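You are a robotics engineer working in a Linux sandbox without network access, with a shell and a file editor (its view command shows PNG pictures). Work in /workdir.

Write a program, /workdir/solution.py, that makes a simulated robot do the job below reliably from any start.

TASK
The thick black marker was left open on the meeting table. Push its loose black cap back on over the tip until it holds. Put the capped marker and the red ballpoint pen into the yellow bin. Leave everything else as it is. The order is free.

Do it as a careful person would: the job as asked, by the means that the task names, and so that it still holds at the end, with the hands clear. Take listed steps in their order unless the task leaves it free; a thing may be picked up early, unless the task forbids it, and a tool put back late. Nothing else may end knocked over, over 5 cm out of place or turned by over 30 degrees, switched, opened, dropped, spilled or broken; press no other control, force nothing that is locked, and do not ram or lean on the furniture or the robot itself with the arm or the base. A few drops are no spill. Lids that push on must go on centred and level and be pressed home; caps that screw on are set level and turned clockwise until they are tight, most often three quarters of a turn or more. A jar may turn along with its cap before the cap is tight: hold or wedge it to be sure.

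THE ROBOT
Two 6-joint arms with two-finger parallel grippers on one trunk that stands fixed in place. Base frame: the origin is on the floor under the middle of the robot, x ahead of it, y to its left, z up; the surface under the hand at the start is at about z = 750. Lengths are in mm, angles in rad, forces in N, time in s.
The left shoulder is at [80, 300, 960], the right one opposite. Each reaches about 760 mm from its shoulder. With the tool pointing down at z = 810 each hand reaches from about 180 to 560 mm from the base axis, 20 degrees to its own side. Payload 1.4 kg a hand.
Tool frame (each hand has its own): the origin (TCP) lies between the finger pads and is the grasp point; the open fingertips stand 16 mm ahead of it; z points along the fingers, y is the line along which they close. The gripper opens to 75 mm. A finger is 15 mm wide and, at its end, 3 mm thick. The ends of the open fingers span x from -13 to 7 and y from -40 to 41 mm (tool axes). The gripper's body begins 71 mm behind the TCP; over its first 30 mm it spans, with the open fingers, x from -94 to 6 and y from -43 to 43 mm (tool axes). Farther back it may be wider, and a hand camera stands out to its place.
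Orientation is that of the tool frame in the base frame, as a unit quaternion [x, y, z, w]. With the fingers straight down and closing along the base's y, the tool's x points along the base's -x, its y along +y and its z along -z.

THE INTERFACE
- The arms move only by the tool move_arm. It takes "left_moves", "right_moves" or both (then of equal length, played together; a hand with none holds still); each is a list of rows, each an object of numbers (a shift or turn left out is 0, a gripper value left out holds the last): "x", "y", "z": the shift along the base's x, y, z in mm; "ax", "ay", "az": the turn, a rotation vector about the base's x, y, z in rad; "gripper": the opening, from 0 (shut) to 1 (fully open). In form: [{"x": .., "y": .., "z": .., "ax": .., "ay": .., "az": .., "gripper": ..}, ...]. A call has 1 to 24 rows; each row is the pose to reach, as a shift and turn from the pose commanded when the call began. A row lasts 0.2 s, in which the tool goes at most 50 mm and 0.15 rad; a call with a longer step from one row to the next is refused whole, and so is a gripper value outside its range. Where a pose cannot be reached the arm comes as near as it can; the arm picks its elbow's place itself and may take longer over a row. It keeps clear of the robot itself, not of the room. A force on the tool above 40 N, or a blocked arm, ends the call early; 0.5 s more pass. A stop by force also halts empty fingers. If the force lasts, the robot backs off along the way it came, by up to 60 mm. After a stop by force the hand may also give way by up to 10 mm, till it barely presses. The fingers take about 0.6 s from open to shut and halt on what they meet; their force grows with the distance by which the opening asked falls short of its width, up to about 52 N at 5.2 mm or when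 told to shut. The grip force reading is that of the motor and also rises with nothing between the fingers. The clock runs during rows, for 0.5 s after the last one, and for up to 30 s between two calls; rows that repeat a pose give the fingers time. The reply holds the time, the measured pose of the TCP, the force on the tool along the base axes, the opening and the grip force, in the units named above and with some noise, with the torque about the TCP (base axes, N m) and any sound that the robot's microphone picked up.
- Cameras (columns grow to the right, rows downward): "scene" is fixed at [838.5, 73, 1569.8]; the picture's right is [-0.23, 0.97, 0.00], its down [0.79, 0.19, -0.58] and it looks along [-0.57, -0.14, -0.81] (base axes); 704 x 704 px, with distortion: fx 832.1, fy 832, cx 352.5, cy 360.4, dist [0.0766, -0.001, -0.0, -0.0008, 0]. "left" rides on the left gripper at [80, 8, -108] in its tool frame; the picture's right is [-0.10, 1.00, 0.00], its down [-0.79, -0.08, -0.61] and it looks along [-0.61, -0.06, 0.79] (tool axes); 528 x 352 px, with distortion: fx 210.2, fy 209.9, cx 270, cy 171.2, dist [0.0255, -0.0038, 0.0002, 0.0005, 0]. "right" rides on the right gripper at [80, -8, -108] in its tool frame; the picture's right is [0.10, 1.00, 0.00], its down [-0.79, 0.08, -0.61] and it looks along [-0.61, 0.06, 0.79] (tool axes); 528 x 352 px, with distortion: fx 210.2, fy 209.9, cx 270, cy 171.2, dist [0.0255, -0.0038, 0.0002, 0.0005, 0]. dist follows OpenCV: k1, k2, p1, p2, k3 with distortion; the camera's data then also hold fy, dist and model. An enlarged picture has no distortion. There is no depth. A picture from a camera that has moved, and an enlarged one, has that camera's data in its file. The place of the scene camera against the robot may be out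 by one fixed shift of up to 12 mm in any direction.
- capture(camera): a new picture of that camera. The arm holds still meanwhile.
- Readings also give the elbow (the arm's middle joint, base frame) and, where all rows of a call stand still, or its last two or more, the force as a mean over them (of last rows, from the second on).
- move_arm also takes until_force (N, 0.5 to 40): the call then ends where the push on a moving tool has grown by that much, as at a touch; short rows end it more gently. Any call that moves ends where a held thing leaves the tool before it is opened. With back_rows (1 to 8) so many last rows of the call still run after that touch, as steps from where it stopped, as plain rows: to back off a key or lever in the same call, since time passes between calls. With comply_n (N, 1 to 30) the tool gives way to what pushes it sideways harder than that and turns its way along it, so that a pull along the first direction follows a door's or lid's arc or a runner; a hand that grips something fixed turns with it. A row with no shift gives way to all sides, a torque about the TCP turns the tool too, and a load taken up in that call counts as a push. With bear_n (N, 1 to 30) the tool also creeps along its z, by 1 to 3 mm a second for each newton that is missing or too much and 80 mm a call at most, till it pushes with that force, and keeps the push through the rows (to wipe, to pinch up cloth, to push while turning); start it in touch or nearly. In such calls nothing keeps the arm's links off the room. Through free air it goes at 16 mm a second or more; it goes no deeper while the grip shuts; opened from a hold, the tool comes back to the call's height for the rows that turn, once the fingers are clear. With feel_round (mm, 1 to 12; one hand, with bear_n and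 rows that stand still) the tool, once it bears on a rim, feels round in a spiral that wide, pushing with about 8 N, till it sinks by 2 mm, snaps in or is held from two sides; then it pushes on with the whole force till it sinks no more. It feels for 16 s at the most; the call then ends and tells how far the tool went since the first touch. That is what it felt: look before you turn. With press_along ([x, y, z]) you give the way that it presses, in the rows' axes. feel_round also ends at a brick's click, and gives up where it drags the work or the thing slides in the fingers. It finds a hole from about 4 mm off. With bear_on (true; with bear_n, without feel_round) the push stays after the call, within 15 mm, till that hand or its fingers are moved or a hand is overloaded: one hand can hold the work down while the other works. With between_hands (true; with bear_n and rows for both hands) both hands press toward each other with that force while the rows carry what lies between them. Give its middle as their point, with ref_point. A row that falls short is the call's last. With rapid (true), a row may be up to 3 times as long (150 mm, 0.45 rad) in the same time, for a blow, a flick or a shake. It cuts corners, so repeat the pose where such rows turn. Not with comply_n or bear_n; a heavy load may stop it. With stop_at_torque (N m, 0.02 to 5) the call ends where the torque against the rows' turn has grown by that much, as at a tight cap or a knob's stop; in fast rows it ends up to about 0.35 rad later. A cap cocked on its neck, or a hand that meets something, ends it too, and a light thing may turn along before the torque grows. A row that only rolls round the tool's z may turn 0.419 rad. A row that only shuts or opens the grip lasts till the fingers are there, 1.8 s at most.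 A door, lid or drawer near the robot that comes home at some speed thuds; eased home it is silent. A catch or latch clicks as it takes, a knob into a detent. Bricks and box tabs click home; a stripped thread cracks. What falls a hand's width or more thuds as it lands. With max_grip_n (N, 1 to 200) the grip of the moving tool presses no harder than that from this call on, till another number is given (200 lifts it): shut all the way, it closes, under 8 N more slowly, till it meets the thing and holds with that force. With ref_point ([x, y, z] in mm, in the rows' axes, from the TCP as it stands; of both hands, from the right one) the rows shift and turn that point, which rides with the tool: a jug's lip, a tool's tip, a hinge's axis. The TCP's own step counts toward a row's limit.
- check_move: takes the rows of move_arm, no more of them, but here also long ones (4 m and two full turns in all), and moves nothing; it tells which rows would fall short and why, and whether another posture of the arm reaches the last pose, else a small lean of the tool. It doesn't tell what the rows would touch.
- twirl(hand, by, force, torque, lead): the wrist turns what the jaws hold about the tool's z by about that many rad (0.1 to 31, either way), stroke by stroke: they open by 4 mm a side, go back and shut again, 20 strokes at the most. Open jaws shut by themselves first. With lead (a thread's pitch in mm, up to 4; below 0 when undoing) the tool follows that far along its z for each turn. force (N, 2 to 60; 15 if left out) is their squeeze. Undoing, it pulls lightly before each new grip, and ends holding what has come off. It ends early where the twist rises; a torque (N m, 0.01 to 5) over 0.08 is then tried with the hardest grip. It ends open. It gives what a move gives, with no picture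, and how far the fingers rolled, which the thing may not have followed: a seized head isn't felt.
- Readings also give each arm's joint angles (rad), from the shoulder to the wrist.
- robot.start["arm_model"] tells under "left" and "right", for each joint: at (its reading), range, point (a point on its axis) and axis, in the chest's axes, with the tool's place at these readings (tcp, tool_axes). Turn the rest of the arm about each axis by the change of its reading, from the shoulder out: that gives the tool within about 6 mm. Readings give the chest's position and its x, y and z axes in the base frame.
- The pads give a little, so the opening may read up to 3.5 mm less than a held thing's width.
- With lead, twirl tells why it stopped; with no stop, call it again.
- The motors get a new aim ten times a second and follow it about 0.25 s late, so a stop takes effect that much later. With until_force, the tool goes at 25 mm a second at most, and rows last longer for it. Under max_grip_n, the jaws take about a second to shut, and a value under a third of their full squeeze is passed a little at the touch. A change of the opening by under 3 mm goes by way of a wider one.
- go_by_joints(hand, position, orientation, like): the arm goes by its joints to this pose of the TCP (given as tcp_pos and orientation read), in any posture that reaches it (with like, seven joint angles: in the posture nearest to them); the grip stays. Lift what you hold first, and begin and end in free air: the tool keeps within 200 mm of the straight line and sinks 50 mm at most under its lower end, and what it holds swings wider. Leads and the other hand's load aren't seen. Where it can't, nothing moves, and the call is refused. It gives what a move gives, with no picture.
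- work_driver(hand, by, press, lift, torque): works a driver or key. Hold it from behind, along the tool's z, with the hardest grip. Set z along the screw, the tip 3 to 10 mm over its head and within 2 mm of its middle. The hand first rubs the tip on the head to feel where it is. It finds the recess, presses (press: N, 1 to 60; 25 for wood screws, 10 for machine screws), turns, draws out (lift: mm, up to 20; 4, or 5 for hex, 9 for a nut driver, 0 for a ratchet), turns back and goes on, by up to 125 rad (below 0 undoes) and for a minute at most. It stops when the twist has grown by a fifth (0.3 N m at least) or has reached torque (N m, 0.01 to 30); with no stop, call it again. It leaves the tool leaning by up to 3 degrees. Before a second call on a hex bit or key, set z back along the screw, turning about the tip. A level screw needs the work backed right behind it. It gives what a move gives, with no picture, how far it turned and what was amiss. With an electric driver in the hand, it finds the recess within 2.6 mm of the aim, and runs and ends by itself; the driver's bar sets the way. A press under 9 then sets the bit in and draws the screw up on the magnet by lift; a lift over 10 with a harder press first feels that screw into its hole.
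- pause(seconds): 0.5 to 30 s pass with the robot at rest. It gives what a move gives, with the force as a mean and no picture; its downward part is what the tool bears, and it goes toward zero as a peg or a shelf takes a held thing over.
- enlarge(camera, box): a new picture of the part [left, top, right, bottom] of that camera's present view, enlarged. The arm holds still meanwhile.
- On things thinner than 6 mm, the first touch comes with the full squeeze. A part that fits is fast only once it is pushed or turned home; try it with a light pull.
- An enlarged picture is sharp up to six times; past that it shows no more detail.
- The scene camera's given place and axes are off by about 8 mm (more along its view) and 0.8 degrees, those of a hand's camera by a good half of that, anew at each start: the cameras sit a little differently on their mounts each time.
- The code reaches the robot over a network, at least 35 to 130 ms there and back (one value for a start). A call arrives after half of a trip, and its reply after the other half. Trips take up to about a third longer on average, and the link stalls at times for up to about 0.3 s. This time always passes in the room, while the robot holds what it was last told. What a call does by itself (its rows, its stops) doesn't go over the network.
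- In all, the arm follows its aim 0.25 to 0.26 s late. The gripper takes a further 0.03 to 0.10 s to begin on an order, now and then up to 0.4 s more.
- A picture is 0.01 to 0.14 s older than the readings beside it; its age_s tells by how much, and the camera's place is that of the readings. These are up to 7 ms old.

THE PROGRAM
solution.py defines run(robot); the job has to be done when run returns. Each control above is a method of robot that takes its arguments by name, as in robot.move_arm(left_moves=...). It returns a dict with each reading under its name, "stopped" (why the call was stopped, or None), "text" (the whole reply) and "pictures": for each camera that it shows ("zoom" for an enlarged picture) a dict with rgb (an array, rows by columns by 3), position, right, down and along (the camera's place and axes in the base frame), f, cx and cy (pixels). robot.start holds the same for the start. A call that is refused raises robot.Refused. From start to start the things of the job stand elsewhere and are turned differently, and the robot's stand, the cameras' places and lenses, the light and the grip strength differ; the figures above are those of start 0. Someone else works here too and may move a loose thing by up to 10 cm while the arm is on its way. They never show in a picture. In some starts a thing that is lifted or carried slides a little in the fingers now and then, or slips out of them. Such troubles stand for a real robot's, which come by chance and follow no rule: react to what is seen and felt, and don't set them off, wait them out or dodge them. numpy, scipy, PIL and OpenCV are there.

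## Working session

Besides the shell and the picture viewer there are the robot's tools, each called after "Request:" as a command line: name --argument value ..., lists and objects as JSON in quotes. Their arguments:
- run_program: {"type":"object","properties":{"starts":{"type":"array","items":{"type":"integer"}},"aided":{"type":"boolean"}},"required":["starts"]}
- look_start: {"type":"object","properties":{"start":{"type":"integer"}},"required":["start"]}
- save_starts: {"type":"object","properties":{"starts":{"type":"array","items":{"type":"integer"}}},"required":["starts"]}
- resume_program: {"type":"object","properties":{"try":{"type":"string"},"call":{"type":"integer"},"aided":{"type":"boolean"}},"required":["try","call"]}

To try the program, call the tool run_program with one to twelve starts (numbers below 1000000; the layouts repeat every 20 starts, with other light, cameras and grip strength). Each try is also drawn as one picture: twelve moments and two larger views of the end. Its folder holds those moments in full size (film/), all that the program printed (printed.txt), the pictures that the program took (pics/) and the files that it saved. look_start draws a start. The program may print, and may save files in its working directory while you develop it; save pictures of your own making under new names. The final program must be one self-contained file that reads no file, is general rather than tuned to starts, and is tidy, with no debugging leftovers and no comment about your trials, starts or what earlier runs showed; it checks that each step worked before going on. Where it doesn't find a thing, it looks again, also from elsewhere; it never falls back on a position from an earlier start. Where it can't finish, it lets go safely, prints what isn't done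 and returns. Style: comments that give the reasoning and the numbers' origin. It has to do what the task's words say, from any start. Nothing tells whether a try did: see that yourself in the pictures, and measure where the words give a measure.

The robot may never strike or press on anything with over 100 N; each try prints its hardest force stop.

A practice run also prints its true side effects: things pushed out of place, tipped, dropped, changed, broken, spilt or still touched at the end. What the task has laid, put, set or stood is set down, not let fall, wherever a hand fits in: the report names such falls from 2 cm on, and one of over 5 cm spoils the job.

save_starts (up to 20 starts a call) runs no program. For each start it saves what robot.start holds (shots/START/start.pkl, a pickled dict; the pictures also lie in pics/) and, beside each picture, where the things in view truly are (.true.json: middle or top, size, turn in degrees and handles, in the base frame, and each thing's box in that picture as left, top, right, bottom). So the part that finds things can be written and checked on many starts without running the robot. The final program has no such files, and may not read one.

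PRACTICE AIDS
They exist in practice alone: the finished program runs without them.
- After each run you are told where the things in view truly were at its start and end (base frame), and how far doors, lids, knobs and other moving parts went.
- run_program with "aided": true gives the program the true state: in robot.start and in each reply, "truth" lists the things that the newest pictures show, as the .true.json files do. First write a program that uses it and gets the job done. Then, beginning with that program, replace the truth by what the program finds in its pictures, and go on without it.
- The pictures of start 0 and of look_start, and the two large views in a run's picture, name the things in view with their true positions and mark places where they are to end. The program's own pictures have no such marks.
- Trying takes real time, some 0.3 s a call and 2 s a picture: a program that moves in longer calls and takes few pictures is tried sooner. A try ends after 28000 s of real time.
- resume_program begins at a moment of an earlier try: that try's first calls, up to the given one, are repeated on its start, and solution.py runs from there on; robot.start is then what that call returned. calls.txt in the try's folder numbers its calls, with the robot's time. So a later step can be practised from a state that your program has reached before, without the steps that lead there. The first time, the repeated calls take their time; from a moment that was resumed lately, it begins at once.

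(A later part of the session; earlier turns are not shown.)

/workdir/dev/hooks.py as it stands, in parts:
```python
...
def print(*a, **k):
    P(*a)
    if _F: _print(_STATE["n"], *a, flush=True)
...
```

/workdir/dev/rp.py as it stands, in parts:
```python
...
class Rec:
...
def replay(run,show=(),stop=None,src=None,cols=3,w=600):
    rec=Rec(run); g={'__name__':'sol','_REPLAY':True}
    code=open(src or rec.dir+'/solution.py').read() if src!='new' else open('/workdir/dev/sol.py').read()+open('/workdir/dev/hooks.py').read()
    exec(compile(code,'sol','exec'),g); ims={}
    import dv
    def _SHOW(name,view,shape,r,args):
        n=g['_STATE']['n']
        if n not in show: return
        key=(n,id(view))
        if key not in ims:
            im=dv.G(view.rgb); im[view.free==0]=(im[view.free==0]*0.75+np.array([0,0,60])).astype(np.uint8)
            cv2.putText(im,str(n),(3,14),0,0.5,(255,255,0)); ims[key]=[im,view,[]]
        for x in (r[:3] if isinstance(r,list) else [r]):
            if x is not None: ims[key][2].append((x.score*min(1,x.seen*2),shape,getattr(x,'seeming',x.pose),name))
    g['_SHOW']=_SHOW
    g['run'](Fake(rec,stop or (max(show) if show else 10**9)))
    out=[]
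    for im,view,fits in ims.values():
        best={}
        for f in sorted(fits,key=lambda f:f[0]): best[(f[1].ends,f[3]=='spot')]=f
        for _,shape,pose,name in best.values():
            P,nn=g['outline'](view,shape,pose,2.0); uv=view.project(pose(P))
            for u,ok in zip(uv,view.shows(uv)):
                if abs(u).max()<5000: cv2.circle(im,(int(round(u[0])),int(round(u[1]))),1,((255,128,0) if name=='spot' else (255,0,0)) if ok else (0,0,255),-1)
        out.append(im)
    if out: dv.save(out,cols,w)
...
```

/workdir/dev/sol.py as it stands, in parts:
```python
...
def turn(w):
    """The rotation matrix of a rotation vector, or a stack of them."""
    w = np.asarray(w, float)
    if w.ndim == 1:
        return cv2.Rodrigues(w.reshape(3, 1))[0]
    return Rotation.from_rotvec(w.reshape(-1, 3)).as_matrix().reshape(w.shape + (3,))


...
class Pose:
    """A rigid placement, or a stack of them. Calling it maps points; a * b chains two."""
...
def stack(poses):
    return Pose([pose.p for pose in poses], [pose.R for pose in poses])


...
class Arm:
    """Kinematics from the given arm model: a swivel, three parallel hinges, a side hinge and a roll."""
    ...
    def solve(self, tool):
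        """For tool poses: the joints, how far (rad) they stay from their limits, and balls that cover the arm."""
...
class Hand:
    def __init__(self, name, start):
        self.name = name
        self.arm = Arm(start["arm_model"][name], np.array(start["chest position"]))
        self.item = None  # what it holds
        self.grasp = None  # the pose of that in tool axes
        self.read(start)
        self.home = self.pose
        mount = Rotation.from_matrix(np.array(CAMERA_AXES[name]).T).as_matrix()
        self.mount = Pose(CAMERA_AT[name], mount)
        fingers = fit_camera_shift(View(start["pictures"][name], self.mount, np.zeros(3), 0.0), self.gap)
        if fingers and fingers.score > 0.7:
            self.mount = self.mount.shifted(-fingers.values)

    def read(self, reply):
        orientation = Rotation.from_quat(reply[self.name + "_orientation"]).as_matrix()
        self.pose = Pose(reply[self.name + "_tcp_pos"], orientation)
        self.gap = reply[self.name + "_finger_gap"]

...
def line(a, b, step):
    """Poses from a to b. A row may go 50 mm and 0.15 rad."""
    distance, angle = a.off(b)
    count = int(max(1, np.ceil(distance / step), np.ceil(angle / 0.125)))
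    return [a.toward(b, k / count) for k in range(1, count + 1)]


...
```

View /workdir/pics/a.png

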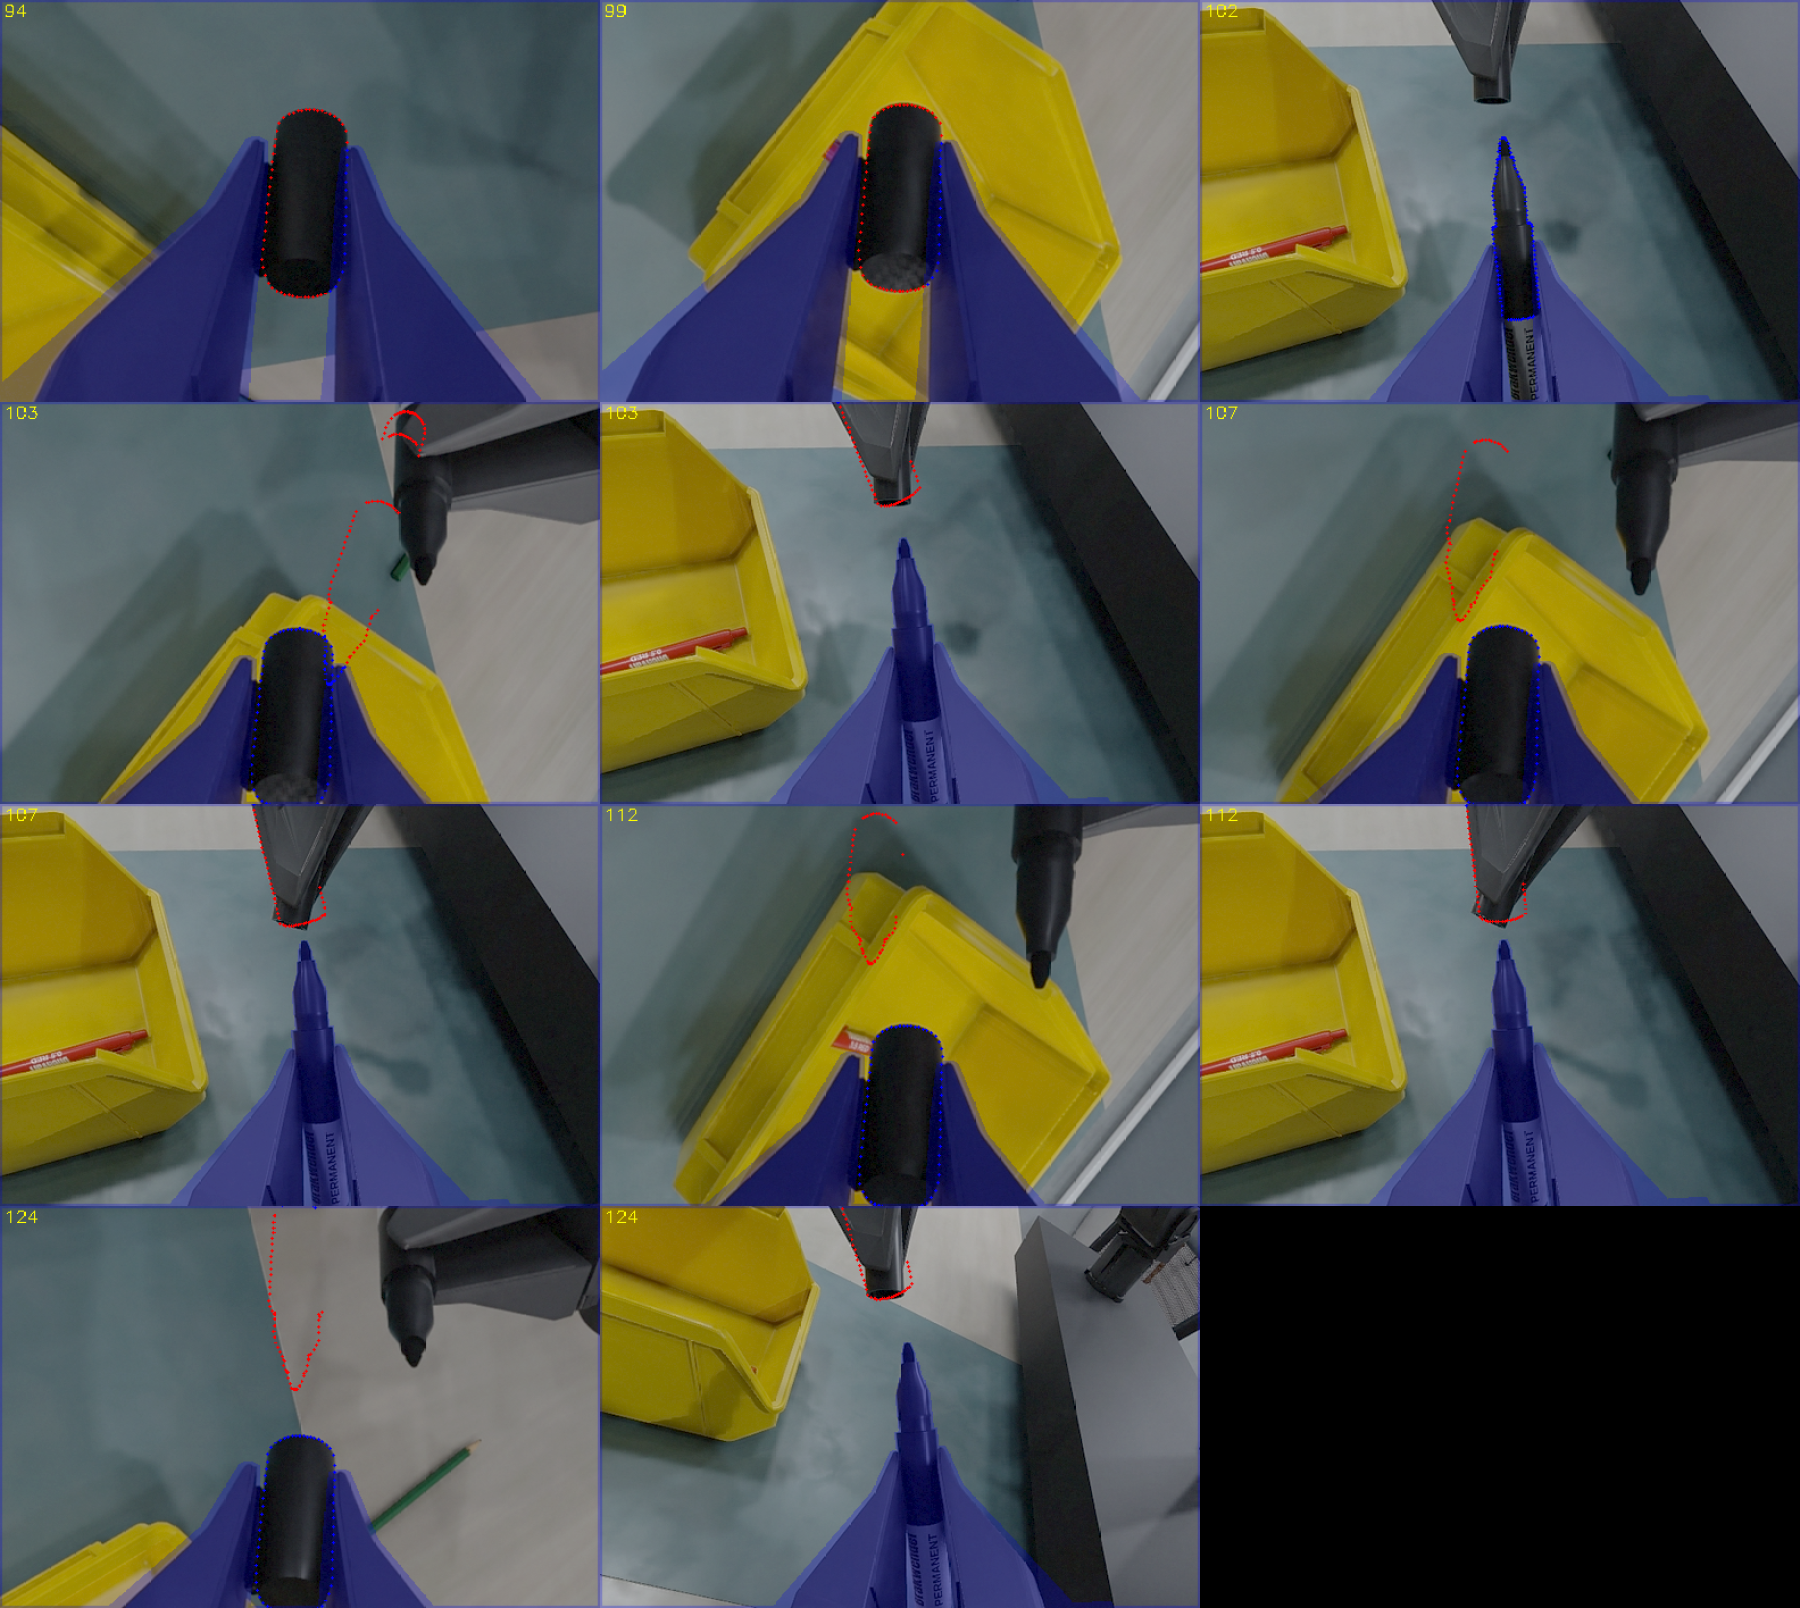

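```bash
cd /workdir && for d in runs/010_* runs/011_* runs/015_*; do f=$d/log.txt; [ -f $f ] || f=$d/printed.txt; echo "$d: $(grep -c 'measure' $f) measures; $(grep 'measure' $f | grep True | tail -1 | sed 's/.*offset//')  first: $(grep -B2 -m1 'measure' $f | grep -o '[01]\.[0-9][0-9]/[01]\.[0-9][0-9]' | tr '\n' ' ')  last: $(grep -B2 'measure True' $f | tail -3| grep -o '[01]\.[0-9][0-9]/[01]\.[0-9][0-9]' | tr '\n' ' ')"; done; awk '$1>=176 && $1<=275' runs/015_start17/log.txt | grep 'measure\|advance\|rock\|holds\|Setb\|heard' | cut -c1-150;  awk '$1>=112 && $1<=165' runs/015_start19/log.txt | grep 'measure\|advance\|rock\|holds\|Setb\|heard' | cut -c1-150
```

```text
runs/010_start0: 11 measures;  [-3.6  7.3  9.5] [ 0.  -0.8  1.7]  first: 0.84/0.96 0.93/0.58   last: 0.83/0.67 1.00/0.21 
runs/010_start2: 16 measures;  [-6.7  1.4 14. ] [-0.   2.7  2.2]  first: 0.72/0.88 0.96/0.60   last: 0.82/0.70 1.00/0.22 
runs/010_start5: 8 measures;  [-13.1  -8.   -4.9] [-0.  -2.7  3.7]  first: 0.93/0.68 0.91/0.60   last: 0.82/0.71 1.00/0.20 
runs/010_start6: 8 measures;  [-10.7  10.1   4. ] [-0.   4.3  3.4]  first: 0.86/0.82 0.93/0.59   last: 0.64/0.70 0.84/0.21 
runs/011_start1: 3 measures;  [-10.   -1.6  -0.1] [-0.   2.3  0.5]  first: 0.82/0.88 0.96/0.54   last: 0.85/0.71 1.00/0.22 
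runs/011_start10: 6 measures;  [-6.5 11.8 21.9] [-0.1  9.9  4. ]  first: 0.70/1.00 0.96/0.61   last: 0.83/0.70 0.99/0.22 
runs/011_start11: 4 measures;  [-9.5 12.8 -3.4] [0.  4.5 3.6]  first: 0.90/1.00 0.97/0.49   last: 0.81/0.67 0.86/0.23 
runs/011_start3: 3 measures;  [ 8.1  7.7 10.6] [ 0.   0.2 -4.4]  first: 0.89/0.67 0.99/0.40   last: 0.66/0.80 0.98/0.24 
runs/011_start4: 5 measures;  [-17.1  -0.8   2.7] [0.  2.2 5.9]  first: 0.91/0.55 0.93/0.55   last: 0.74/0.74 0.99/0.21 
runs/011_start7: 6 measures;  [-6.4 17.7 -2.3] [-0.   2.6  0.4]  first: 0.88/1.00 1.00/0.48   last: 0.67/0.75 1.00/0.24 
runs/011_start8: 4 measures;  [-10.  -15.9   3.9] [ 0.  -4.1  5.3]  first: 0.83/0.95 0.92/0.61   last: 0.74/0.69 0.98/0.22 
runs/011_start9: 3 measures;  [-5.  -0.7  1.6] [0.  4.4 2.7]  first: 0.87/1.00 0.92/0.61   last: 0.76/0.69 1.00/0.22 
runs/015_start1: 3 measures;  [-10.5  -2.2   1.5] [-0.   3.5  1.4]  first: 0.79/0.87 0.96/0.53   last: 0.72/0.71 1.00/0.22 
runs/015_start10: 8 measures;  [-8.9 11.3 23.5] [-0.   8.2  3.3]  first: 0.74/0.98 0.96/0.61   last: 0.67/0.71 0.99/0.22 
runs/015_start12: 4 measures;  [-12.7   7.6   4.4] [0.  6.1 1.1]  first: 0.89/0.87 0.80/0.66   last: 0.82/0.66 0.99/0.20 
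runs/015_start13: 7 measures;  [-6.7 18.5 30.2] [-0.5  6.6 -0.3]  first: 0.63/1.00 0.68/0.50   last: 0.59/1.00 0.90/0.48 
runs/015_start14: 5 measures;  [-8.5 -0.5  8.5] [-0.   1.9  1. ]  first: 0.98/0.80 0.94/0.60   last: 0.66/0.76 0.99/0.24 
runs/015_start15: 4 measures;  [-10.4   6.5  -4.9] [0.  4.2 1.6]  first: 0.85/1.00 0.91/0.53   last: 0.72/0.66 0.99/0.21 
runs/015_start16: 5 measures;  [-12.5   3.   -2.8] [0.  5.4 0.8]  first: 0.91/0.96 0.99/0.48   last: 0.81/0.67 0.96/0.23 
runs/015_start17: 29 measures;  [-2.6 36.9 -3.7] [ 0.4 -4.  -0.8]  first: 0.70/0.96 0.22/0.82   last: 0.81/0.57 0.87/0.24 
runs/015_start18: 9 measures;  [-6.9 21.6 10.3] [-0.2  3.3  0.9]  first: 0.91/1.00 0.72/0.43   last: 0.82/1.00 0.97/0.39 
runs/015_start19: 11 measures;  [-8.3 22.2  2. ] [0.3 4.7 3.5]  first: 0.70/0.94 0.30/0.47   last: 0.81/1.00 0.88/0.47 
runs/015_start3: 7 measures;  [ -3.4 -17.4   1.9] [0.5 0.1 7.1]  first: 0.76/1.00 0.96/0.61   last: 0.76/0.73 0.99/0.23 
176  245.2 Setback: the cameras do not make out nib and cap.
185  256.7   -> measure True gap 15.4 miss 20.3 angle 6.9 ahead 0.0 offset [ 1.4 19.4  4.1] [ 0.  -6.5 -2.5]
189  262.4   -> measure False gap 11.6 miss 2.4 angle 1.8 ahead 0.0 offset [-1.1 19.8  3.4] [-0.  -5.6 -2.1]
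194  266.0   -> measure True gap 10.4 miss 11.5 angle 10.7 ahead 0.0 offset [-1.6 31.2  5.8] [  0.1 -14.9  -7.2]
198  271.3   -> measure True gap 9.8 miss 3.1 angle 0.2 ahead 0.0 offset [-0.5 33.9  4.5] [  0.1 -15.1  -7.7]
203  274.9   -> measure True gap 6.0 miss 0.4 angle 0.4 ahead 0.0 offset [-1.4 33.7  4.5] [  0.1 -15.7  -8. ]
209  280.5   -> measure True gap -17.0 miss 1.7 angle 0.5 ahead 0.0 offset [-1.8 31.9  4.8] [  0.1 -15.9  -8.1]
211  283.5   -> advance None gap -20.0 miss 2.3 angle 0.7 ahead 4.6 offset [-1.8 31.9  4.8] [  0.1 -15.9  -8.1]
212  284.9   -> advance None gap -20.7 miss 2.2 angle 1.7 ahead 9.9 offset [-1.8 31.9  4.8] [  0.1 -15.9  -8.1]
213  286.3   -> advance None gap -21.6 miss 2.2 angle 2.3 ahead 15.0 offset [-1.8 31.9  4.8] [  0.1 -15.9  -8.1]
214  287.7   -> advance None gap -22.3 miss 1.7 angle 3.3 ahead 20.3 offset [-1.8 31.9  4.8] [  0.1 -15.9  -8.1]
215  288.9   -> advance None gap -22.9 miss 1.8 angle 3.8 ahead 25.7 offset [-1.8 31.9  4.8] [  0.1 -15.9  -8.1]
216  290.3   -> advance None gap -24.5 miss 1.6 angle 4.3 ahead 30.1 offset [-1.8 31.9  4.8] [  0.1 -15.9  -8.1]
217  293.8   -> rock None gap -31.2 miss 1.8 angle 4.1 ahead 30.1 offset [-1.8 31.9  4.8] [  0.1 -15.9  -8.1]
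218  296.8 Setback: the cap has not snapped on.
227  308.2   -> measure False gap 8.2 miss 3.7 angle 8.1 ahead 0.0 offset [ 7.2 -0.6 -3.8] [  0.  -14.7  -1.3]
232  313.7   -> measure False gap 7.4 miss 3.0 angle 2.1 ahead 0.0 offset [ 9.9 -0.5 -4.6] [  0.  -12.9  -1.1]
237  318.8   -> measure False gap 10.8 miss 1.5 angle 0.4 ahead 0.0 offset [10.4 -0.4 -6.1] [  0.  -12.6  -1.1]
238  323.1 Setback: the cameras do not make out nib and cap.
247  335.8   -> measure True gap 9.2 miss 12.7 angle 0.1 ahead 0.0 offset [ 8.2 16.2 -6.2] [ 0.   0.2 -0.3]
251  340.1   -> measure False gap 12.7 miss 0.4 angle 1.1 ahead 0.0 offset [ 4.7 16.2 -6.1] [-0.  -0.3 -0.3]
256  343.7   -> measure True gap 9.7 miss 9.3 angle 10.7 ahead 0.0 offset [ 4.3 23.8 -5.5] [-0.  -2.2 10.3]
261  348.9   -> measure False gap 6.7 miss 2.7 angle 1.3 ahead 0.0 offset [ 2.1 23.1 -3.3] [ 0.1 -3.2 10.2]
265  351.5   -> measure True gap 14.5 miss 10.3 angle 10.2 ahead 0.0 offset [-4.8 36.  -3. ] [ 0.4 -3.7  0.1]
269  355.7   -> measure True gap 14.1 miss 1.7 angle 0.3 ahead 0.0 offset [-1.9 37.9 -3.2] [ 0.4 -4.1 -0.5]
273  358.4   -> measure True gap 4.7 miss 1.4 angle 0.4 ahead 0.0 offset [-2.6 37.6 -3.4] [ 0.4 -4.1 -0.7]
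122  184.6   -> measure False gap 17.5 miss 1.7 angle 12.1 ahead 0.0 offset [-0.1  0.6 -5.4] [  0.  -12.1  -1.4]
127  191.3   -> measure False gap 10.2 miss 3.6 angle 6.5 ahead 0.0 offset [ 0.6  0.6 -5.6] [  0.  -18.3  -2.1]
132  196.1   -> measure False gap 10.4 miss 1.1 angle 0.3 ahead 0.0 offset [ 0.3  0.6 -5. ] [  0.  -18.7  -2.1]
133  199.1 Setback: the cameras do not make out nib and cap.
142  211.6   -> measure False gap 26.2 miss 3.4 angle 4.8 ahead 0.0 offset [-8.9  0.1 -0.5] [-0.   5.3  0.7]
146  217.0   -> measure False gap 6.6 miss 1.3 angle 2.7 ahead 0.0 offset [-5.7  0.2 -0.9] [0.  8.  1.1]
150  221.0   -> measure True gap 10.7 miss 19.7 angle 6.8 ahead 0.0 offset [-5.7 16.2  3.5] [0.5 5.2 7.3]
155  226.7   -> measure True gap 7.8 miss 6.7 angle 4.3 ahead 0.0 offset [-7.7 21.7  0.8] [0.2 6.  3.4]
160  230.7   -> measure True gap 13.0 miss 0.7 angle 0.6 ahead 0.0 offset [-9.7 21.3  2.5] [0.3 5.4 3.5]
165  234.7   -> measure True gap 2.9 miss 1.8 angle 0.7 ahead 0.0 offset [-8.8 22.   1.6] [0.3 5.1 3.2]
```

```bash
cd /workdir && awk '$1>=148 && $1<=172' runs/015_start15/log.txt | cut -c1-200; python3 - <<'EOF'
import sys; sys.path.insert(0,'dev')
from rp import *
r=Rec('015_start15')
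for n in range(149,173):
    name,kw,o=r.log[n]
    tr={t['name']:(t['centre'],t.get('yaw')) for t in o.get('truth',[]) if t['name']=='parts bin'}
    rows=kw.get('left_moves') or []
    print(n,name,len(rows),{k:round(v,2) for k,v in (rows[-1] if rows else {}).items()},o['left_tcp_pos'],o['left_joint angles'],o['left_contact_force'],tr)
    for l in o['text'].splitlines():
        if 'reach' in l: print('    ',l[:500])
print(r.log[0][2]['arm_model']['left']['range'])
EOF
```

```text
148  205.8         fit_in_air black (-68, 75.0) 0.89/0.86 [343.1 198.6 797.2] hd-102 el0 v [ 1.7  0.3  1.4 -0.2 -0.5]
148  205.8         fit_in_air black (-68, 75.0) 0.89/0.86 [343.1 198.7 797.3] hd-102 el0 v [ 1.5  0.3  1.5 -0.1 -0.5]
148  205.8   -> check_grasp left True grasp [-38.2 -0.1 21.2] hd-179 el15 held [343.1 198.6 797.2] hd-102 el0 TRUE [345.0, 197.0, 802.0] yaw 168.0 tilt 90
148  205.8 put_away marker
148  205.8    place_in_bin left [-4.4 -40.4 23.5] hd-4 el-7 room 14.3
149  212.6   -> travel left [473.9 -47.7 928.8] hd-153 lean25 off 6.9
150  212.6         fit_on_table yellow (0, 0) 0.90/0.79 [535.9 -67.2 754.9] hd23 el0 v [ 0.1 -1.4  0.  -0.   0.1  0. ]
151  212.6         fit_in_air black (-68, 75.0) 0.95/0.86 [513.7 -37.4 913.6] hd20 el-7 v [ 0.1  0.1 -0.1  0.   0.4]
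151  212.6   -> check_grasp left True grasp [-38.3 0.3 21.3] hd-179 el15 held [513.7 -37.4 913.6] hd20 el-7 TRUE [509.0, -43.0, 926.0] yaw -71.0 tilt 95
152  212.6         fit_on_table yellow (0, 0) 0.92/0.71 [548.1 -55.1 741.5] hd21 el0 v [ 4.1 -1.  -7.6 -2.2  2.7  3.1]
152  212.6         fit_on_table yellow (0, 0) 0.93/0.71 [550.1 -54.5 741.7] hd21 el0 v [1.9 0.6 0.2 0.1 2.6 3.7]
157  218.8    !! move_arm None ["left hand out of reach, approached as far as the arm can: row 3 (row 3: the arm can't take that pose from this posture; short by 20.0 mm and 0.0 rad)"]
158  219.6    !! move_arm None ["left hand out of reach, approached as far as the arm can: row 1 (row 1: the arm can't take that pose from this posture; short by 12.0 mm and 0.0 rad)"]
159  220.3    !! move_arm None ["left hand out of reach, approached as far as the arm can: row 1 (row 1: the arm can't take that pose from this posture; short by 10.0 mm and 0.0 rad)"]
159  220.3 Setback: the left arm does not get where it is sent.
159  220.3 recover
160  222.1 put_away marker
160  222.1    place_in_bin left [-3.6 -39.6 23.7] hd-1 el-7 room 13.6
161  225.4   -> travel left [474.9 -44.1 922.4] hd-153 lean26 off 8.5
162  225.4         fit_on_table yellow (0, 0) 0.88/0.82 [531.9 -67.9 754.6] hd23 el0 v [-4.  -2.  -0.2  0.1  0.1  0. ]
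163  225.4         fit_in_air black (-68, 75.0) 0.95/0.85 [514.7 -34.1 907.2] hd20 el-8 v [-0.1 -0.   0.1  0.   0.2]
163  225.4   -> check_grasp left True grasp [-38.2 0.4 21.2] hd179 el15 held [514.7 -34.1 907.2] hd20 el-8 TRUE [510.0, -39.0, 920.0] yaw -71.0 tilt 95
164  225.4         fit_on_table yellow (0, 0) 0.90/0.76 [543.3 -54.8 741.6] hd22 el0 v [-6.8 -0.3 -0.1  0.6  2.8  3. ]
164  225.4         fit_on_table yellow (0, 0) 0.90/0.76 [543.4 -55.0 741.7] hd22 el0 v [ 0.1 -0.2  0.1 -0.   2.8  3. ]
171  235.7   -> touch_down [514.6 -103.3 776.9] hd-152 lean23 vs goal [-0.7 -0.1 -3.4] F [-2.2, 1.6, 3.1]
171  235.7 let_go left 1.0
172  236.8   -> grip left 29.5
149 move_arm 24 {'x': 121.05, 'y': -290.26, 'z': 114.5, 'ax': -0.3, 'ay': 0.46, 'az': 2.13} [473.9, -47.7, 928.8] [0.59, 0.789, 0.0, 1.004, 0.922, 1.45, 1.058] [-4.9, 3.3, -0.5] {'parts bin': ([546.0, -59.0, 805.0], 23.0)}Traceback (most recent call last):
  File "<stdin>", line 8, in <module>
KeyError: 'left_tcp_pos'
```

```bash
cd /workdir && python3 - <<'EOF'
import sys; sys.path.insert(0,'dev')
from rp import *
r=Rec('015_start15')
for n in range(149,175):
    name,kw,o=r.log[n]
    tr={t['name']:(t['centre'],t.get('yaw')) for t in o.get('truth',[]) if t['name']=='parts bin'}
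    rows=kw.get('left_moves') or []
    print(n,name,len(rows),{k:round(v,2) for k,v in (rows[-1] if rows else {}).items()},o.get('left_tcp_pos'),o.get('left_joint angles'),o.get('left_contact_force'),tr)
    for l in o['text'].splitlines():
        if 'reach' in l: print('    ',l[:500])
print(r.log[0][2]['arm_model']['left']['range'])
EOF
```

```text
149 move_arm 24 {'x': 121.05, 'y': -290.26, 'z': 114.5, 'ax': -0.3, 'ay': 0.46, 'az': 2.13} [473.9, -47.7, 928.8] [0.59, 0.789, 0.0, 1.004, 0.922, 1.45, 1.058] [-4.9, 3.3, -0.5] {'parts bin': ([546.0, -59.0, 805.0], 23.0)}
150 capture 0 {} None None None {'parts bin': ([546.0, -59.0, 805.0], 23.0)}
151 enlarge 0 {} None None None {'parts bin': ([546.0, -59.0, 805.0], 23.0)}
152 capture 0 {} None None None {'parts bin': ([546.0, -59.0, 805.0], 23.0)}
153 move_arm 3 {'x': 15.43, 'y': -8.04, 'z': -13.71, 'ax': 0.02, 'ay': 0.05, 'az': -0.04} [489.9, -59.1, 914.9] [0.586, 1.035, 0.0, 0.59, 1.152, 1.426, 1.023] [6.6, -5.2, 2.5] {'parts bin': ([546.0, -59.0, 805.0], 23.0)}
154 move_arm 2 {'x': -0.57, 'y': 3.36, 'z': 0.19, 'ax': -0.0, 'ay': -0.0, 'az': -0.0} [487.6, -54.2, 901.2] [0.581, 1.012, 0.0, 0.684, 1.1, 1.424, 1.021] [-1.9, 1.3, -2.8] {'parts bin': ([546.0, -59.0, 805.0], 23.0)}
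155 move_arm 2 {'x': 1.73, 'y': -1.54, 'z': 13.89, 'ax': -0.01, 'ay': -0.02, 'az': -0.0} [492.0, -57.3, 917.8] [0.581, 1.018, 0.0, 0.62, 1.129, 1.421, 1.016] [3.2, -1.9, 0.2] {'parts bin': ([546.0, -59.0, 805.0], 23.0)}
156 move_arm 5 {'x': 13.0, 'y': -21.63, 'z': -70.21, 'ax': 0.01, 'ay': 0.01, 'az': 0.0} [505.9, -76.4, 863.5] [0.595, 1.15, 0.0, 0.581, 1.019, 1.422, 1.026] [-0.1, 0.5, 0.8] {'parts bin': ([546.0, -59.0, 805.0], 23.0)}
157 move_arm 5 {'x': 14.77, 'y': -25.73, 'z': -73.41, 'ax': 0.01, 'ay': 0.02, 'az': 0.01} [508.5, -85.3, 810.6] [0.606, 1.365, 0.0, 0.353, 1.077, 1.426, 1.044] [7.3, -3.4, -2.0] {'parts bin': ([546.0, -59.0, 805.0], 23.0)}
     left hand out of reach, approached as far as the arm can: row 3 (row 3: the arm can't take that pose from this posture; short by 20.0 mm and 0.0 rad)
158 move_arm 3 {'x': 12.17, 'y': -16.83, 'z': -20.51, 'ax': -0.01, 'ay': -0.02, 'az': 0.0} [509.4, -86.6, 805.2] [0.606, 1.4, 0.0, 0.305, 1.089, 1.426, 1.044] [1.8, -0.7, -1.8] {'parts bin': ([546.0, -59.0, 805.0], 23.0)}
     left hand out of reach, approached as far as the arm can: row 1 (row 1: the arm can't take that pose from this posture; short by 12.0 mm and 0.0 rad)
159 move_arm 3 {'x': 11.27, 'y': -15.53, 'z': -15.11, 'ax': -0.01, 'ay': -0.02, 'az': 0.0} [517.7, -94.0, 825.2] [0.609, 1.375, 0.0, 0.288, 1.07, 1.429, 1.045] [-3.3, 2.6, 2.4] {'parts bin': ([546.0, -59.0, 805.0], 23.0)}
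     left hand out of reach, approached as far as the arm can: row 1 (row 1: the arm can't take that pose from this posture; short by 10.0 mm and 0.0 rad)
160 move_arm 6 {'x': -19.93, 'y': 28.06, 'z': 74.8, 'ax': 0.0, 'ay': 0.0, 'az': 0.0} [492.9, -65.5, 883.8] [0.593, 1.028, 0.0, 0.731, 1.004, 1.428, 1.033] [-8.9, 5.3, -3.3] {'parts bin': ([541.0, -59.0, 805.0], 23.0)}
161 move_arm 12 {'x': -15.32, 'y': 17.54, 'z': 31.53, 'ax': -0.05, 'ay': -0.06, 'az': 0.04} [474.9, -44.1, 922.4] [0.578, 0.759, 0.0, 1.089, 0.845, 1.426, 1.054] [-4.8, 3.1, -1.4] {'parts bin': ([541.0, -59.0, 805.0], 23.0)}
162 capture 0 {} None None None {'parts bin': ([541.0, -59.0, 805.0], 23.0)}
163 enlarge 0 {} None None None {'parts bin': ([541.0, -59.0, 805.0], 23.0)}
164 capture 0 {} None None None {'parts bin': ([541.0, -59.0, 805.0], 23.0)}
165 move_arm 3 {'x': 4.41, 'y': -13.35, 'z': -7.12, 'ax': 0.05, 'ay': 0.04, 'az': 0.01} [482.6, -60.4, 919.5] [0.6, 0.897, 0.0, 0.845, 0.99, 1.449, 1.075] [2.7, -0.9, 1.2] {'parts bin': ([541.0, -59.0, 805.0], 23.0)}
166 move_arm 2 {'x': -3.29, 'y': 2.95, 'z': -4.22, 'ax': 0.01, 'ay': 0.02, 'az': 0.0} [478.8, -57.2, 913.2] [0.6, 0.902, 0.0, 0.85, 1.007, 1.452, 1.08] [-3.2, 2.6, -1.0] {'parts bin': ([541.0, -59.0, 805.0], 23.0)}
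167 move_arm 5 {'x': 18.53, 'y': -23.13, 'z': -65.42, 'ax': -0.0, 'ay': -0.01, 'az': -0.0} [494.4, -77.2, 847.4] [0.614, 1.086, 0.0, 0.763, 0.92, 1.459, 1.089] [-4.9, 5.4, -0.4] {'parts bin': ([541.0, -59.0, 805.0], 23.0)}
168 move_arm 5 {'x': 20.94, 'y': -26.01, 'z': -57.12, 'ax': -0.01, 'ay': -0.01, 'az': 0.0} [513.2, -101.2, 776.8] [0.632, 1.466, 0.0, 0.286, 1.014, 1.466, 1.11] [3.2, -1.7, -1.6] {'parts bin': ([541.0, -59.0, 805.0], 23.0)}
169 move_arm 2 {'x': 2.14, 'y': -2.01, 'z': 13.48, 'ax': -0.01, 'ay': -0.01, 'az': -0.0} [524.4, -109.6, 809.7] [0.632, 1.422, 0.0, 0.265, 1.002, 1.466, 1.11] [1.0, 0.4, 0.5] {'parts bin': ([541.0, -59.0, 805.0], 23.0)}
170 move_arm 3 {'x': -9.06, 'y': 6.39, 'z': -19.42, 'ax': 0.03, 'ay': 0.05, 'az': -0.0} [508.9, -98.4, 779.7] [0.632, 1.417, 0.0, 0.367, 0.998, 1.466, 1.108] [-3.7, 3.4, 0.1] {'parts bin': ([541.0, -59.0, 805.0], 23.0)}
171 move_arm 8 {'z': 0} [514.6, -103.3, 776.9] [0.634, 1.386, 0.0, 0.452, 0.904, 1.468, 1.108] [-2.2, 1.6, 3.1] {'parts bin': ([541.0, -59.0, 805.0], 23.0)}
172 move_arm 2 {'gripper': 0.39} [517.5, -106.4, 777.7] [0.634, 1.412, 0.0, 0.403, 0.913, 1.464, 1.11] [2.7, -1.4, 3.1] {'parts bin': ([542.0, -59.0, 805.0], 23.0)}
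173 move_arm 7 {'x': -38.38, 'y': 47.66, 'z': 135.0, 'ax': 0.0, 'ay': 0.0, 'az': 0.0} [469.7, -54.5, 891.3] [0.607, 0.869, 0.0, 0.99, 0.915, 1.459, 1.086] [-8.7, 6.1, -3.2] {'parts bin': ([523.0, -43.0, 805.0], 19.0)}
174 enlarge 0 {} None None None {'parts bin': ([523.0, -43.0, 805.0], 19.0)}
[[-2.58309, 3.01942], [-1.53589, 2.05949], [0.0, 0.0], [0.03491, 3.05433], [-1.53589, 1.53589], [0.03491, 3.10669], [-2.05949, 2.05949]]
```

```bash
cd /workdir && cat > dev/t26.py <<'EOF'
import sys,glob; sys.path.insert(0,'/workdir/dev')
from rp import *
rows=[]
for d in sorted(sum([glob.glob(f'/workdir/runs/{p}*') for p in sys.argv[1:]],[])):
    run=os.path.basename(d); r=Rec(run); last=r.log[0][2]; b=None
    for n,(name,kw,o) in enumerate(r.log):
        tr=[t for t in o.get('truth',[]) if t['name']=='parts bin']
        if name=='move_arm':
            h='left' if kw.get('left_moves') else 'right'; R=kw[h+'_moves'][-1]
            if 'x' in R and 'bear_n' not in kw:
                ask=np.array([R['x'],R['y'],R['z']]); got=np.array(o[h+'_tcp_pos'])-last[h+'_tcp_pos']
                rows.append((o[h+'_joint angles'][3],np.linalg.norm(got-ask),np.linalg.norm(ask),(got-ask)[2]))
            if tr and b and np.linalg.norm(np.subtract(tr[0]['centre'],b['centre']))>2.5:
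                print(run,n,h,'bin',np.subtract(tr[0]['centre'],b['centre'])[:2],tr[0]['yaw']-b['yaw'],'ask',{k:round(v) for k,v in R.items() if k in 'xyz'},'bear' if 'bear_n' in kw else '', 'grip' if 'gripper' in R else '','z',o[h+'_tcp_pos'][2],'elbow %.2f'%o[h+'_joint angles'][3])
        if tr: b=tr[0]
        if 'left_tcp_pos' in o: last=o
a=np.array(rows)
for lo,hi in((0,.35),(.35,.45),(.45,.55),(.55,.7),(.7,.9),(.9,1.3),(1.3,3)):
    k=(a[:,0]>=lo)&(a[:,0]<hi)
    if k.any(): print(lo,hi,k.sum(),'err pct',np.percentile(a[k,1],[50,75,90,100]).round(1),'dz',np.percentile(a[k,3],[5,50,95]).round(1))
EOF
python3 dev/t26.py 011 015; grep -h 'place_in_bin' runs/015_*/log.txt | awk '{print $NF}' | tr '\n' ' '
```

```text
011_start10 31 left bin [4. 4.] -1.0 ask {'x': 149, 'y': 332, 'z': 227}   z 1044.7 elbow 1.15
011_start10 54 left bin [19. 22.] 0.0 ask {'x': 115, 'y': 345, 'z': 92}   z 908.3 elbow 1.49
011_start10 196 left bin [0. 3.] 0.0 ask {}  grip z 783.2 elbow 0.66
011_start11 34 right bin [ 0. -3.] 0.0 ask {}  grip z 780.8 elbow 0.67
011_start3 49 right bin [ 0. -3.] 1.0 ask {}  grip z 775.6 elbow 0.58
011_start4 33 right bin [-5. -1.] -1.0 ask {'x': -49, 'y': -63, 'z': 135}   z 896.2 elbow 1.18
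011_start9 182 right bin [5. 0.] 0.0 ask {}  grip z 774.9 elbow 1.02
015_start10 196 left bin [1. 4.] -1.0 ask {}  grip z 778.3 elbow 0.59
015_start13 2 right bin [-64. -68.] 1.0 ask {'x': 161, 'y': 31, 'z': 55}   z 942.5 elbow 1.04
015_start13 41 right bin [-2.  2.] 0.0 ask {}  grip z 771.8 elbow 1.50
015_start14 206 right bin [ 0. -4.] 0.0 ask {}  grip z 775.9 elbow 0.90
015_start15 160 left bin [-5.  0.] 0.0 ask {'x': -20, 'y': 28, 'z': 75}   z 883.8 elbow 0.73
015_start15 173 left bin [-19.  16.] -4.0 ask {'x': -38, 'y': 48, 'z': 135}   z 891.3 elbow 0.99
015_start17 33 right bin [-4. -2.] 1.0 ask {'x': -39, 'y': -41, 'z': 135}   z 895.7 elbow 1.29
015_start18 193 left bin [-3.  2.] 0.0 ask {'x': -34, 'y': 59, 'z': 135}   z 889.8 elbow 1.03
015_start19 2 left bin [-41. -53.] -2.0 ask {'x': 30, 'y': -209, 'z': 56}   z 942.6 elbow 1.35
015_start19 27 right bin [4. 5.] -1.0 ask {'z': 0} bear  z 776.1 elbow 2.43
015_start3 39 right bin [-17.  -6.] 4.0 ask {'x': -37, 'y': -49, 'z': 135}   z 881.9 elbow 0.86
0 0.35 12 err pct [ 9.8 19.7 24.2 36.2] dz [-15.6   0.4  26.5]
0.35 0.45 10 err pct [ 8.7 15.9 18.2 29.2] dz [-13.3  -3.6  17.6]
0.45 0.55 7 err pct [ 5.7  9.4 12.1 15.3] dz [-0.1  2.5 13. ]
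0.55 0.7 62 err pct [ 4.2  7.2 11.2 19.2] dz [-9.2  0.3 11.1]
0.7 0.9 108 err pct [ 4.6 11.5 18.  32.7] dz [-23.3   0.4  13.5]
0.9 1.3 161 err pct [ 3.9  8.5 18.9 32.4] dz [-21.5   0.    9.6]
1.3 3 1677 err pct [ 3.4  6.6 11.8 28.1] dz [-13.   -0.1   8.6]
8.5 -0.1 10.6 10.3 10.2 -0.0 10.1 19.4 -0.1 18.3 20.1 -0.0 18.9 17.6 -0.1 15.9 16.3 -0.1 14.3 13.6 20.0 -0.1 20.0 19.9 10.0 15.2 -0.0 12.3 11.3 20.2 16.0 11.2 10.8 -0.0 12.3 11.9 
```

```bash
cd /workdir/dev && cat > t27.py <<'EOF'
from dv import *
from rp import *
import matplotlib
EOF
python3 t27.py 2>&1 | tail -1; cat > t27.py <<'EOF'
from dv import *
from rp import *
rows=[]
for d in sorted(glob.glob('/workdir/runs/011*')+glob.glob('/workdir/runs/015*')):
    run=os.path.basename(d); r=Rec(run); st=last=r.log[0][2]
    arms={h:Arm(st['arm_model'][h],np.array(st['chest position'])) for h in('left','right')}
    P=lambda o,h:Pose(o[h+'_tcp_pos'],Rotation.from_quat(o[h+'_orientation']).as_matrix())
    prev={}
    for n,(name,kw,o) in enumerate(r.log):
        if name=='move_arm':
            h='left' if kw.get('left_moves') else 'right'; R=kw[h+'_moves']
            if 'x' in R[-1] and 'bear_n' not in kw and not o['stopped'] and 'out of reach' not in o['text']:
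                a=P(last,h); f=lambda R:Pose(a.p+[R['x'],R['y'],R['z']],turn([R['ax'],R['ay'],R['az']])@a.R)
                qs=arms[h].solve(stack([a]+[f(x) for x in R]))[0]; q1=arms[h].solve(P(o,h))[0]
                dq=qs[-1]-qs[0]; lastdir=qs[-1]-qs[max(0,len(qs)-4)]
                mono=np.abs(np.abs(np.diff(qs,axis=0)).sum(0)-np.abs(dq))<0.005
                rows.append(dict(run=run,n=n,h=h,dq=dq,res=q1-qs[-1],mono=mono,ld=lastdir,q=q1,prev=prev.get(h,np.zeros(6)),nrows=len(R),rest=len(R)>1 and R[-1]==R[-2]))
                prev[h]=q1-qs[-1]
            else: prev[h]=np.zeros(6)
        if 'left_tcp_pos' in o: last=o
pickle.dump(rows,open('/tmp/r27.pkl','wb'))
dq=np.array([r['dq'] for r in rows]); res=np.array([r['res'] for r in rows]); mono=np.array([r['mono'] for r in rows]); runs=np.array([r['run']+r['h'] for r in rows])
im=np.full((700,1500,3),255,np.uint8)
for j in range(6):
    ox,oy=250+500*(j%3),175+350*(j//3)
    cv2.line(im,(ox-240,oy),(ox+240,oy),(0,0,0)); cv2.line(im,(ox,oy-170),(ox,oy+170),(0,0,0)); cv2.putText(im,'j%d'%j,(ox-240,oy-150),0,.6,(0,0,0))
    for t in(-.04,-.02,.02,.04): cv2.line(im,(ox-240,oy-int(t*3500)),(ox+240,oy-int(t*3500)),(220,220,220))
    for x,y,m,r in zip(dq[:,j],res[:,j],mono[:,j],runs):
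        if m: cv2.circle(im,(ox+int(np.clip(x,-.2,.2)*1200),oy-int(np.clip(y,-.048,.048)*3500)),1,(200,0,0) if r.endswith('left') else (0,0,220),-1)
cv2.imwrite('/workdir/pics/a.png',im)
for u in sorted(set(runs)):
    print(u.ljust(18),' '.join('%5.0f/%3.0f'%tuple(1000*np.median(res[k,j]) if k.any() else 0 for k in((runs==u)&mono[:,j]&(dq[:,j]>0.04),(runs==u)&mono[:,j]&(dq[:,j]<-0.04))) for j in range(6)))
EOF
python3 t27.py
```

```text
ModuleNotFoundError: No module named 'matplotlib'
011_start10left       -2/  2    -4/ 25     0/  2     3/ -4    -2/  5     0/  5
011_start10right      -5/  6   -11/  4    -9/ 10    -4/  6    -5/  5    -4/  6
011_start11left       -2/  4     0/ 14    -4/  9    -9/  4    -8/  7    -0/ -1
011_start11right      -2/  2   -11/ 11   -13/  9    -3/  5    -4/  7    -6/  3
011_start1left        -4/  4     1/ 31     1/ 21   -22/  0   -16/  8    -0/ -6
011_start1right       -3/ -1   -14/ 22   -16/ 10    -2/  1     1/  6    -4/  2
011_start3left        -5/  3    -2/ 28    -4/ 22   -15/  3   -15/  5    -8/  3
011_start3right       -5/  6    -4/ 15    -6/  6    -3/  5    -2/  8    -6/  7
011_start4left        -7/  6    -2/ 29    -6/ 18   -13/  4   -13/ 10    -5/  3
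011_start4right       -2/  4   -11/ 19    -5/  9   -14/  5    -8/ 13    -8/  5
011_start7left        -4/ -1     1/ 22    -8/  4   -18/  5    -8/  9    -5/ -1
011_start7right       -4/  3   -11/  7   -10/  7    -4/  4    -7/  7    -5/  4
011_start8left        -3/  1    -2/ 30    -4/ 30   -19/  2   -17/ 13    -2/  1
011_start8right        1/ -0   -15/ 19    -6/ 15   -10/ -1    -6/  4    -2/  6
011_start9left        -5/  1    -2/ 17    -4/  0    -6/  4   -14/  7   -12/ -1
011_start9right       -1/  6   -13/ 20    -7/  8   -10/  5     0/  6    -3/  9
015_start10left       -2/ -0    -7/ 28    -8/ 17   -11/  3    -5/  5    -5/ -1
015_start10right      -3/  4    -2/ 14    -1/  4    -2/  2     0/  4    -1/  5
015_start12left       -5/  4     1/ 22    -2/  5    -2/  1   -12/  6    -4/  2
015_start12right      -8/  6    -1/ 13    -5/ 14   -16/  3    -8/  7    -6/  8
015_start13left       -3/  7     1/ 20    -3/ 11    -3/  4   -10/ 10   -10/  5
015_start13right      -4/  3     1/ 20   -10/  9   -12/  4    -2/  3    -7/  5
015_start14left       -4/  3    -1/ 19    -2/ 10   -10/  2   -10/  2    -7/ -0
015_start14right      -4/  3    -9/ 14    -3/ 10    -9/ -1    -6/ 12    -7/  8
015_start15left       -5/  4    -1/ 17     1/ -0   -12/  3    -9/  8    -6/  1
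015_start15right      -4/ -0    -5/ 17    -6/  8    -7/  2    -6/  5    -5/  2
015_start16left       -1/  3    -9/ 27   -10/ 18   -12/  5   -12/  6    -1/ -1
015_start16right      -7/  5    -4/ 23    -5/ 11    -9/  0    -6/  4     2/  4
015_start17left       -7/  3    -3/ 15    -2/ 10   -13/  4    -7/  7    -2/  4
015_start17right      -2/  1    -8/ 14    -1/  5    -7/  3    -6/  6    -5/ -2
015_start18left       -4/ -1     3/ 19     0/ 14    -7/  1    -4/  9    -7/  2
015_start18right      -4/  5    -9/ 13    -2/  6    -2/  3    -5/  8    -2/  0
015_start19left       -2/  7    -5/ 21    -7/  7   -10/  2    -3/  4    -1/  1
015_start19right      -3/  1    -2/ 18    -8/  4   -10/  4    -7/  6    -8/  9
015_start1left        -2/ -0    -4/ 27    -0/-13    -2/  2   -14/ 10    -0/ -5
015_start1right       -2/  2    -2/ 17    -1/  8    -3/  1    -5/  7    -5/  5
015_start3left        -2/  4    -1/ 34     1/ 11   -29/ -2   -15/  7    -5/  2
015_start3right       -6/  2    -5/ 22    -8/  0    -7/  5    -4/  6    -8/  9
```

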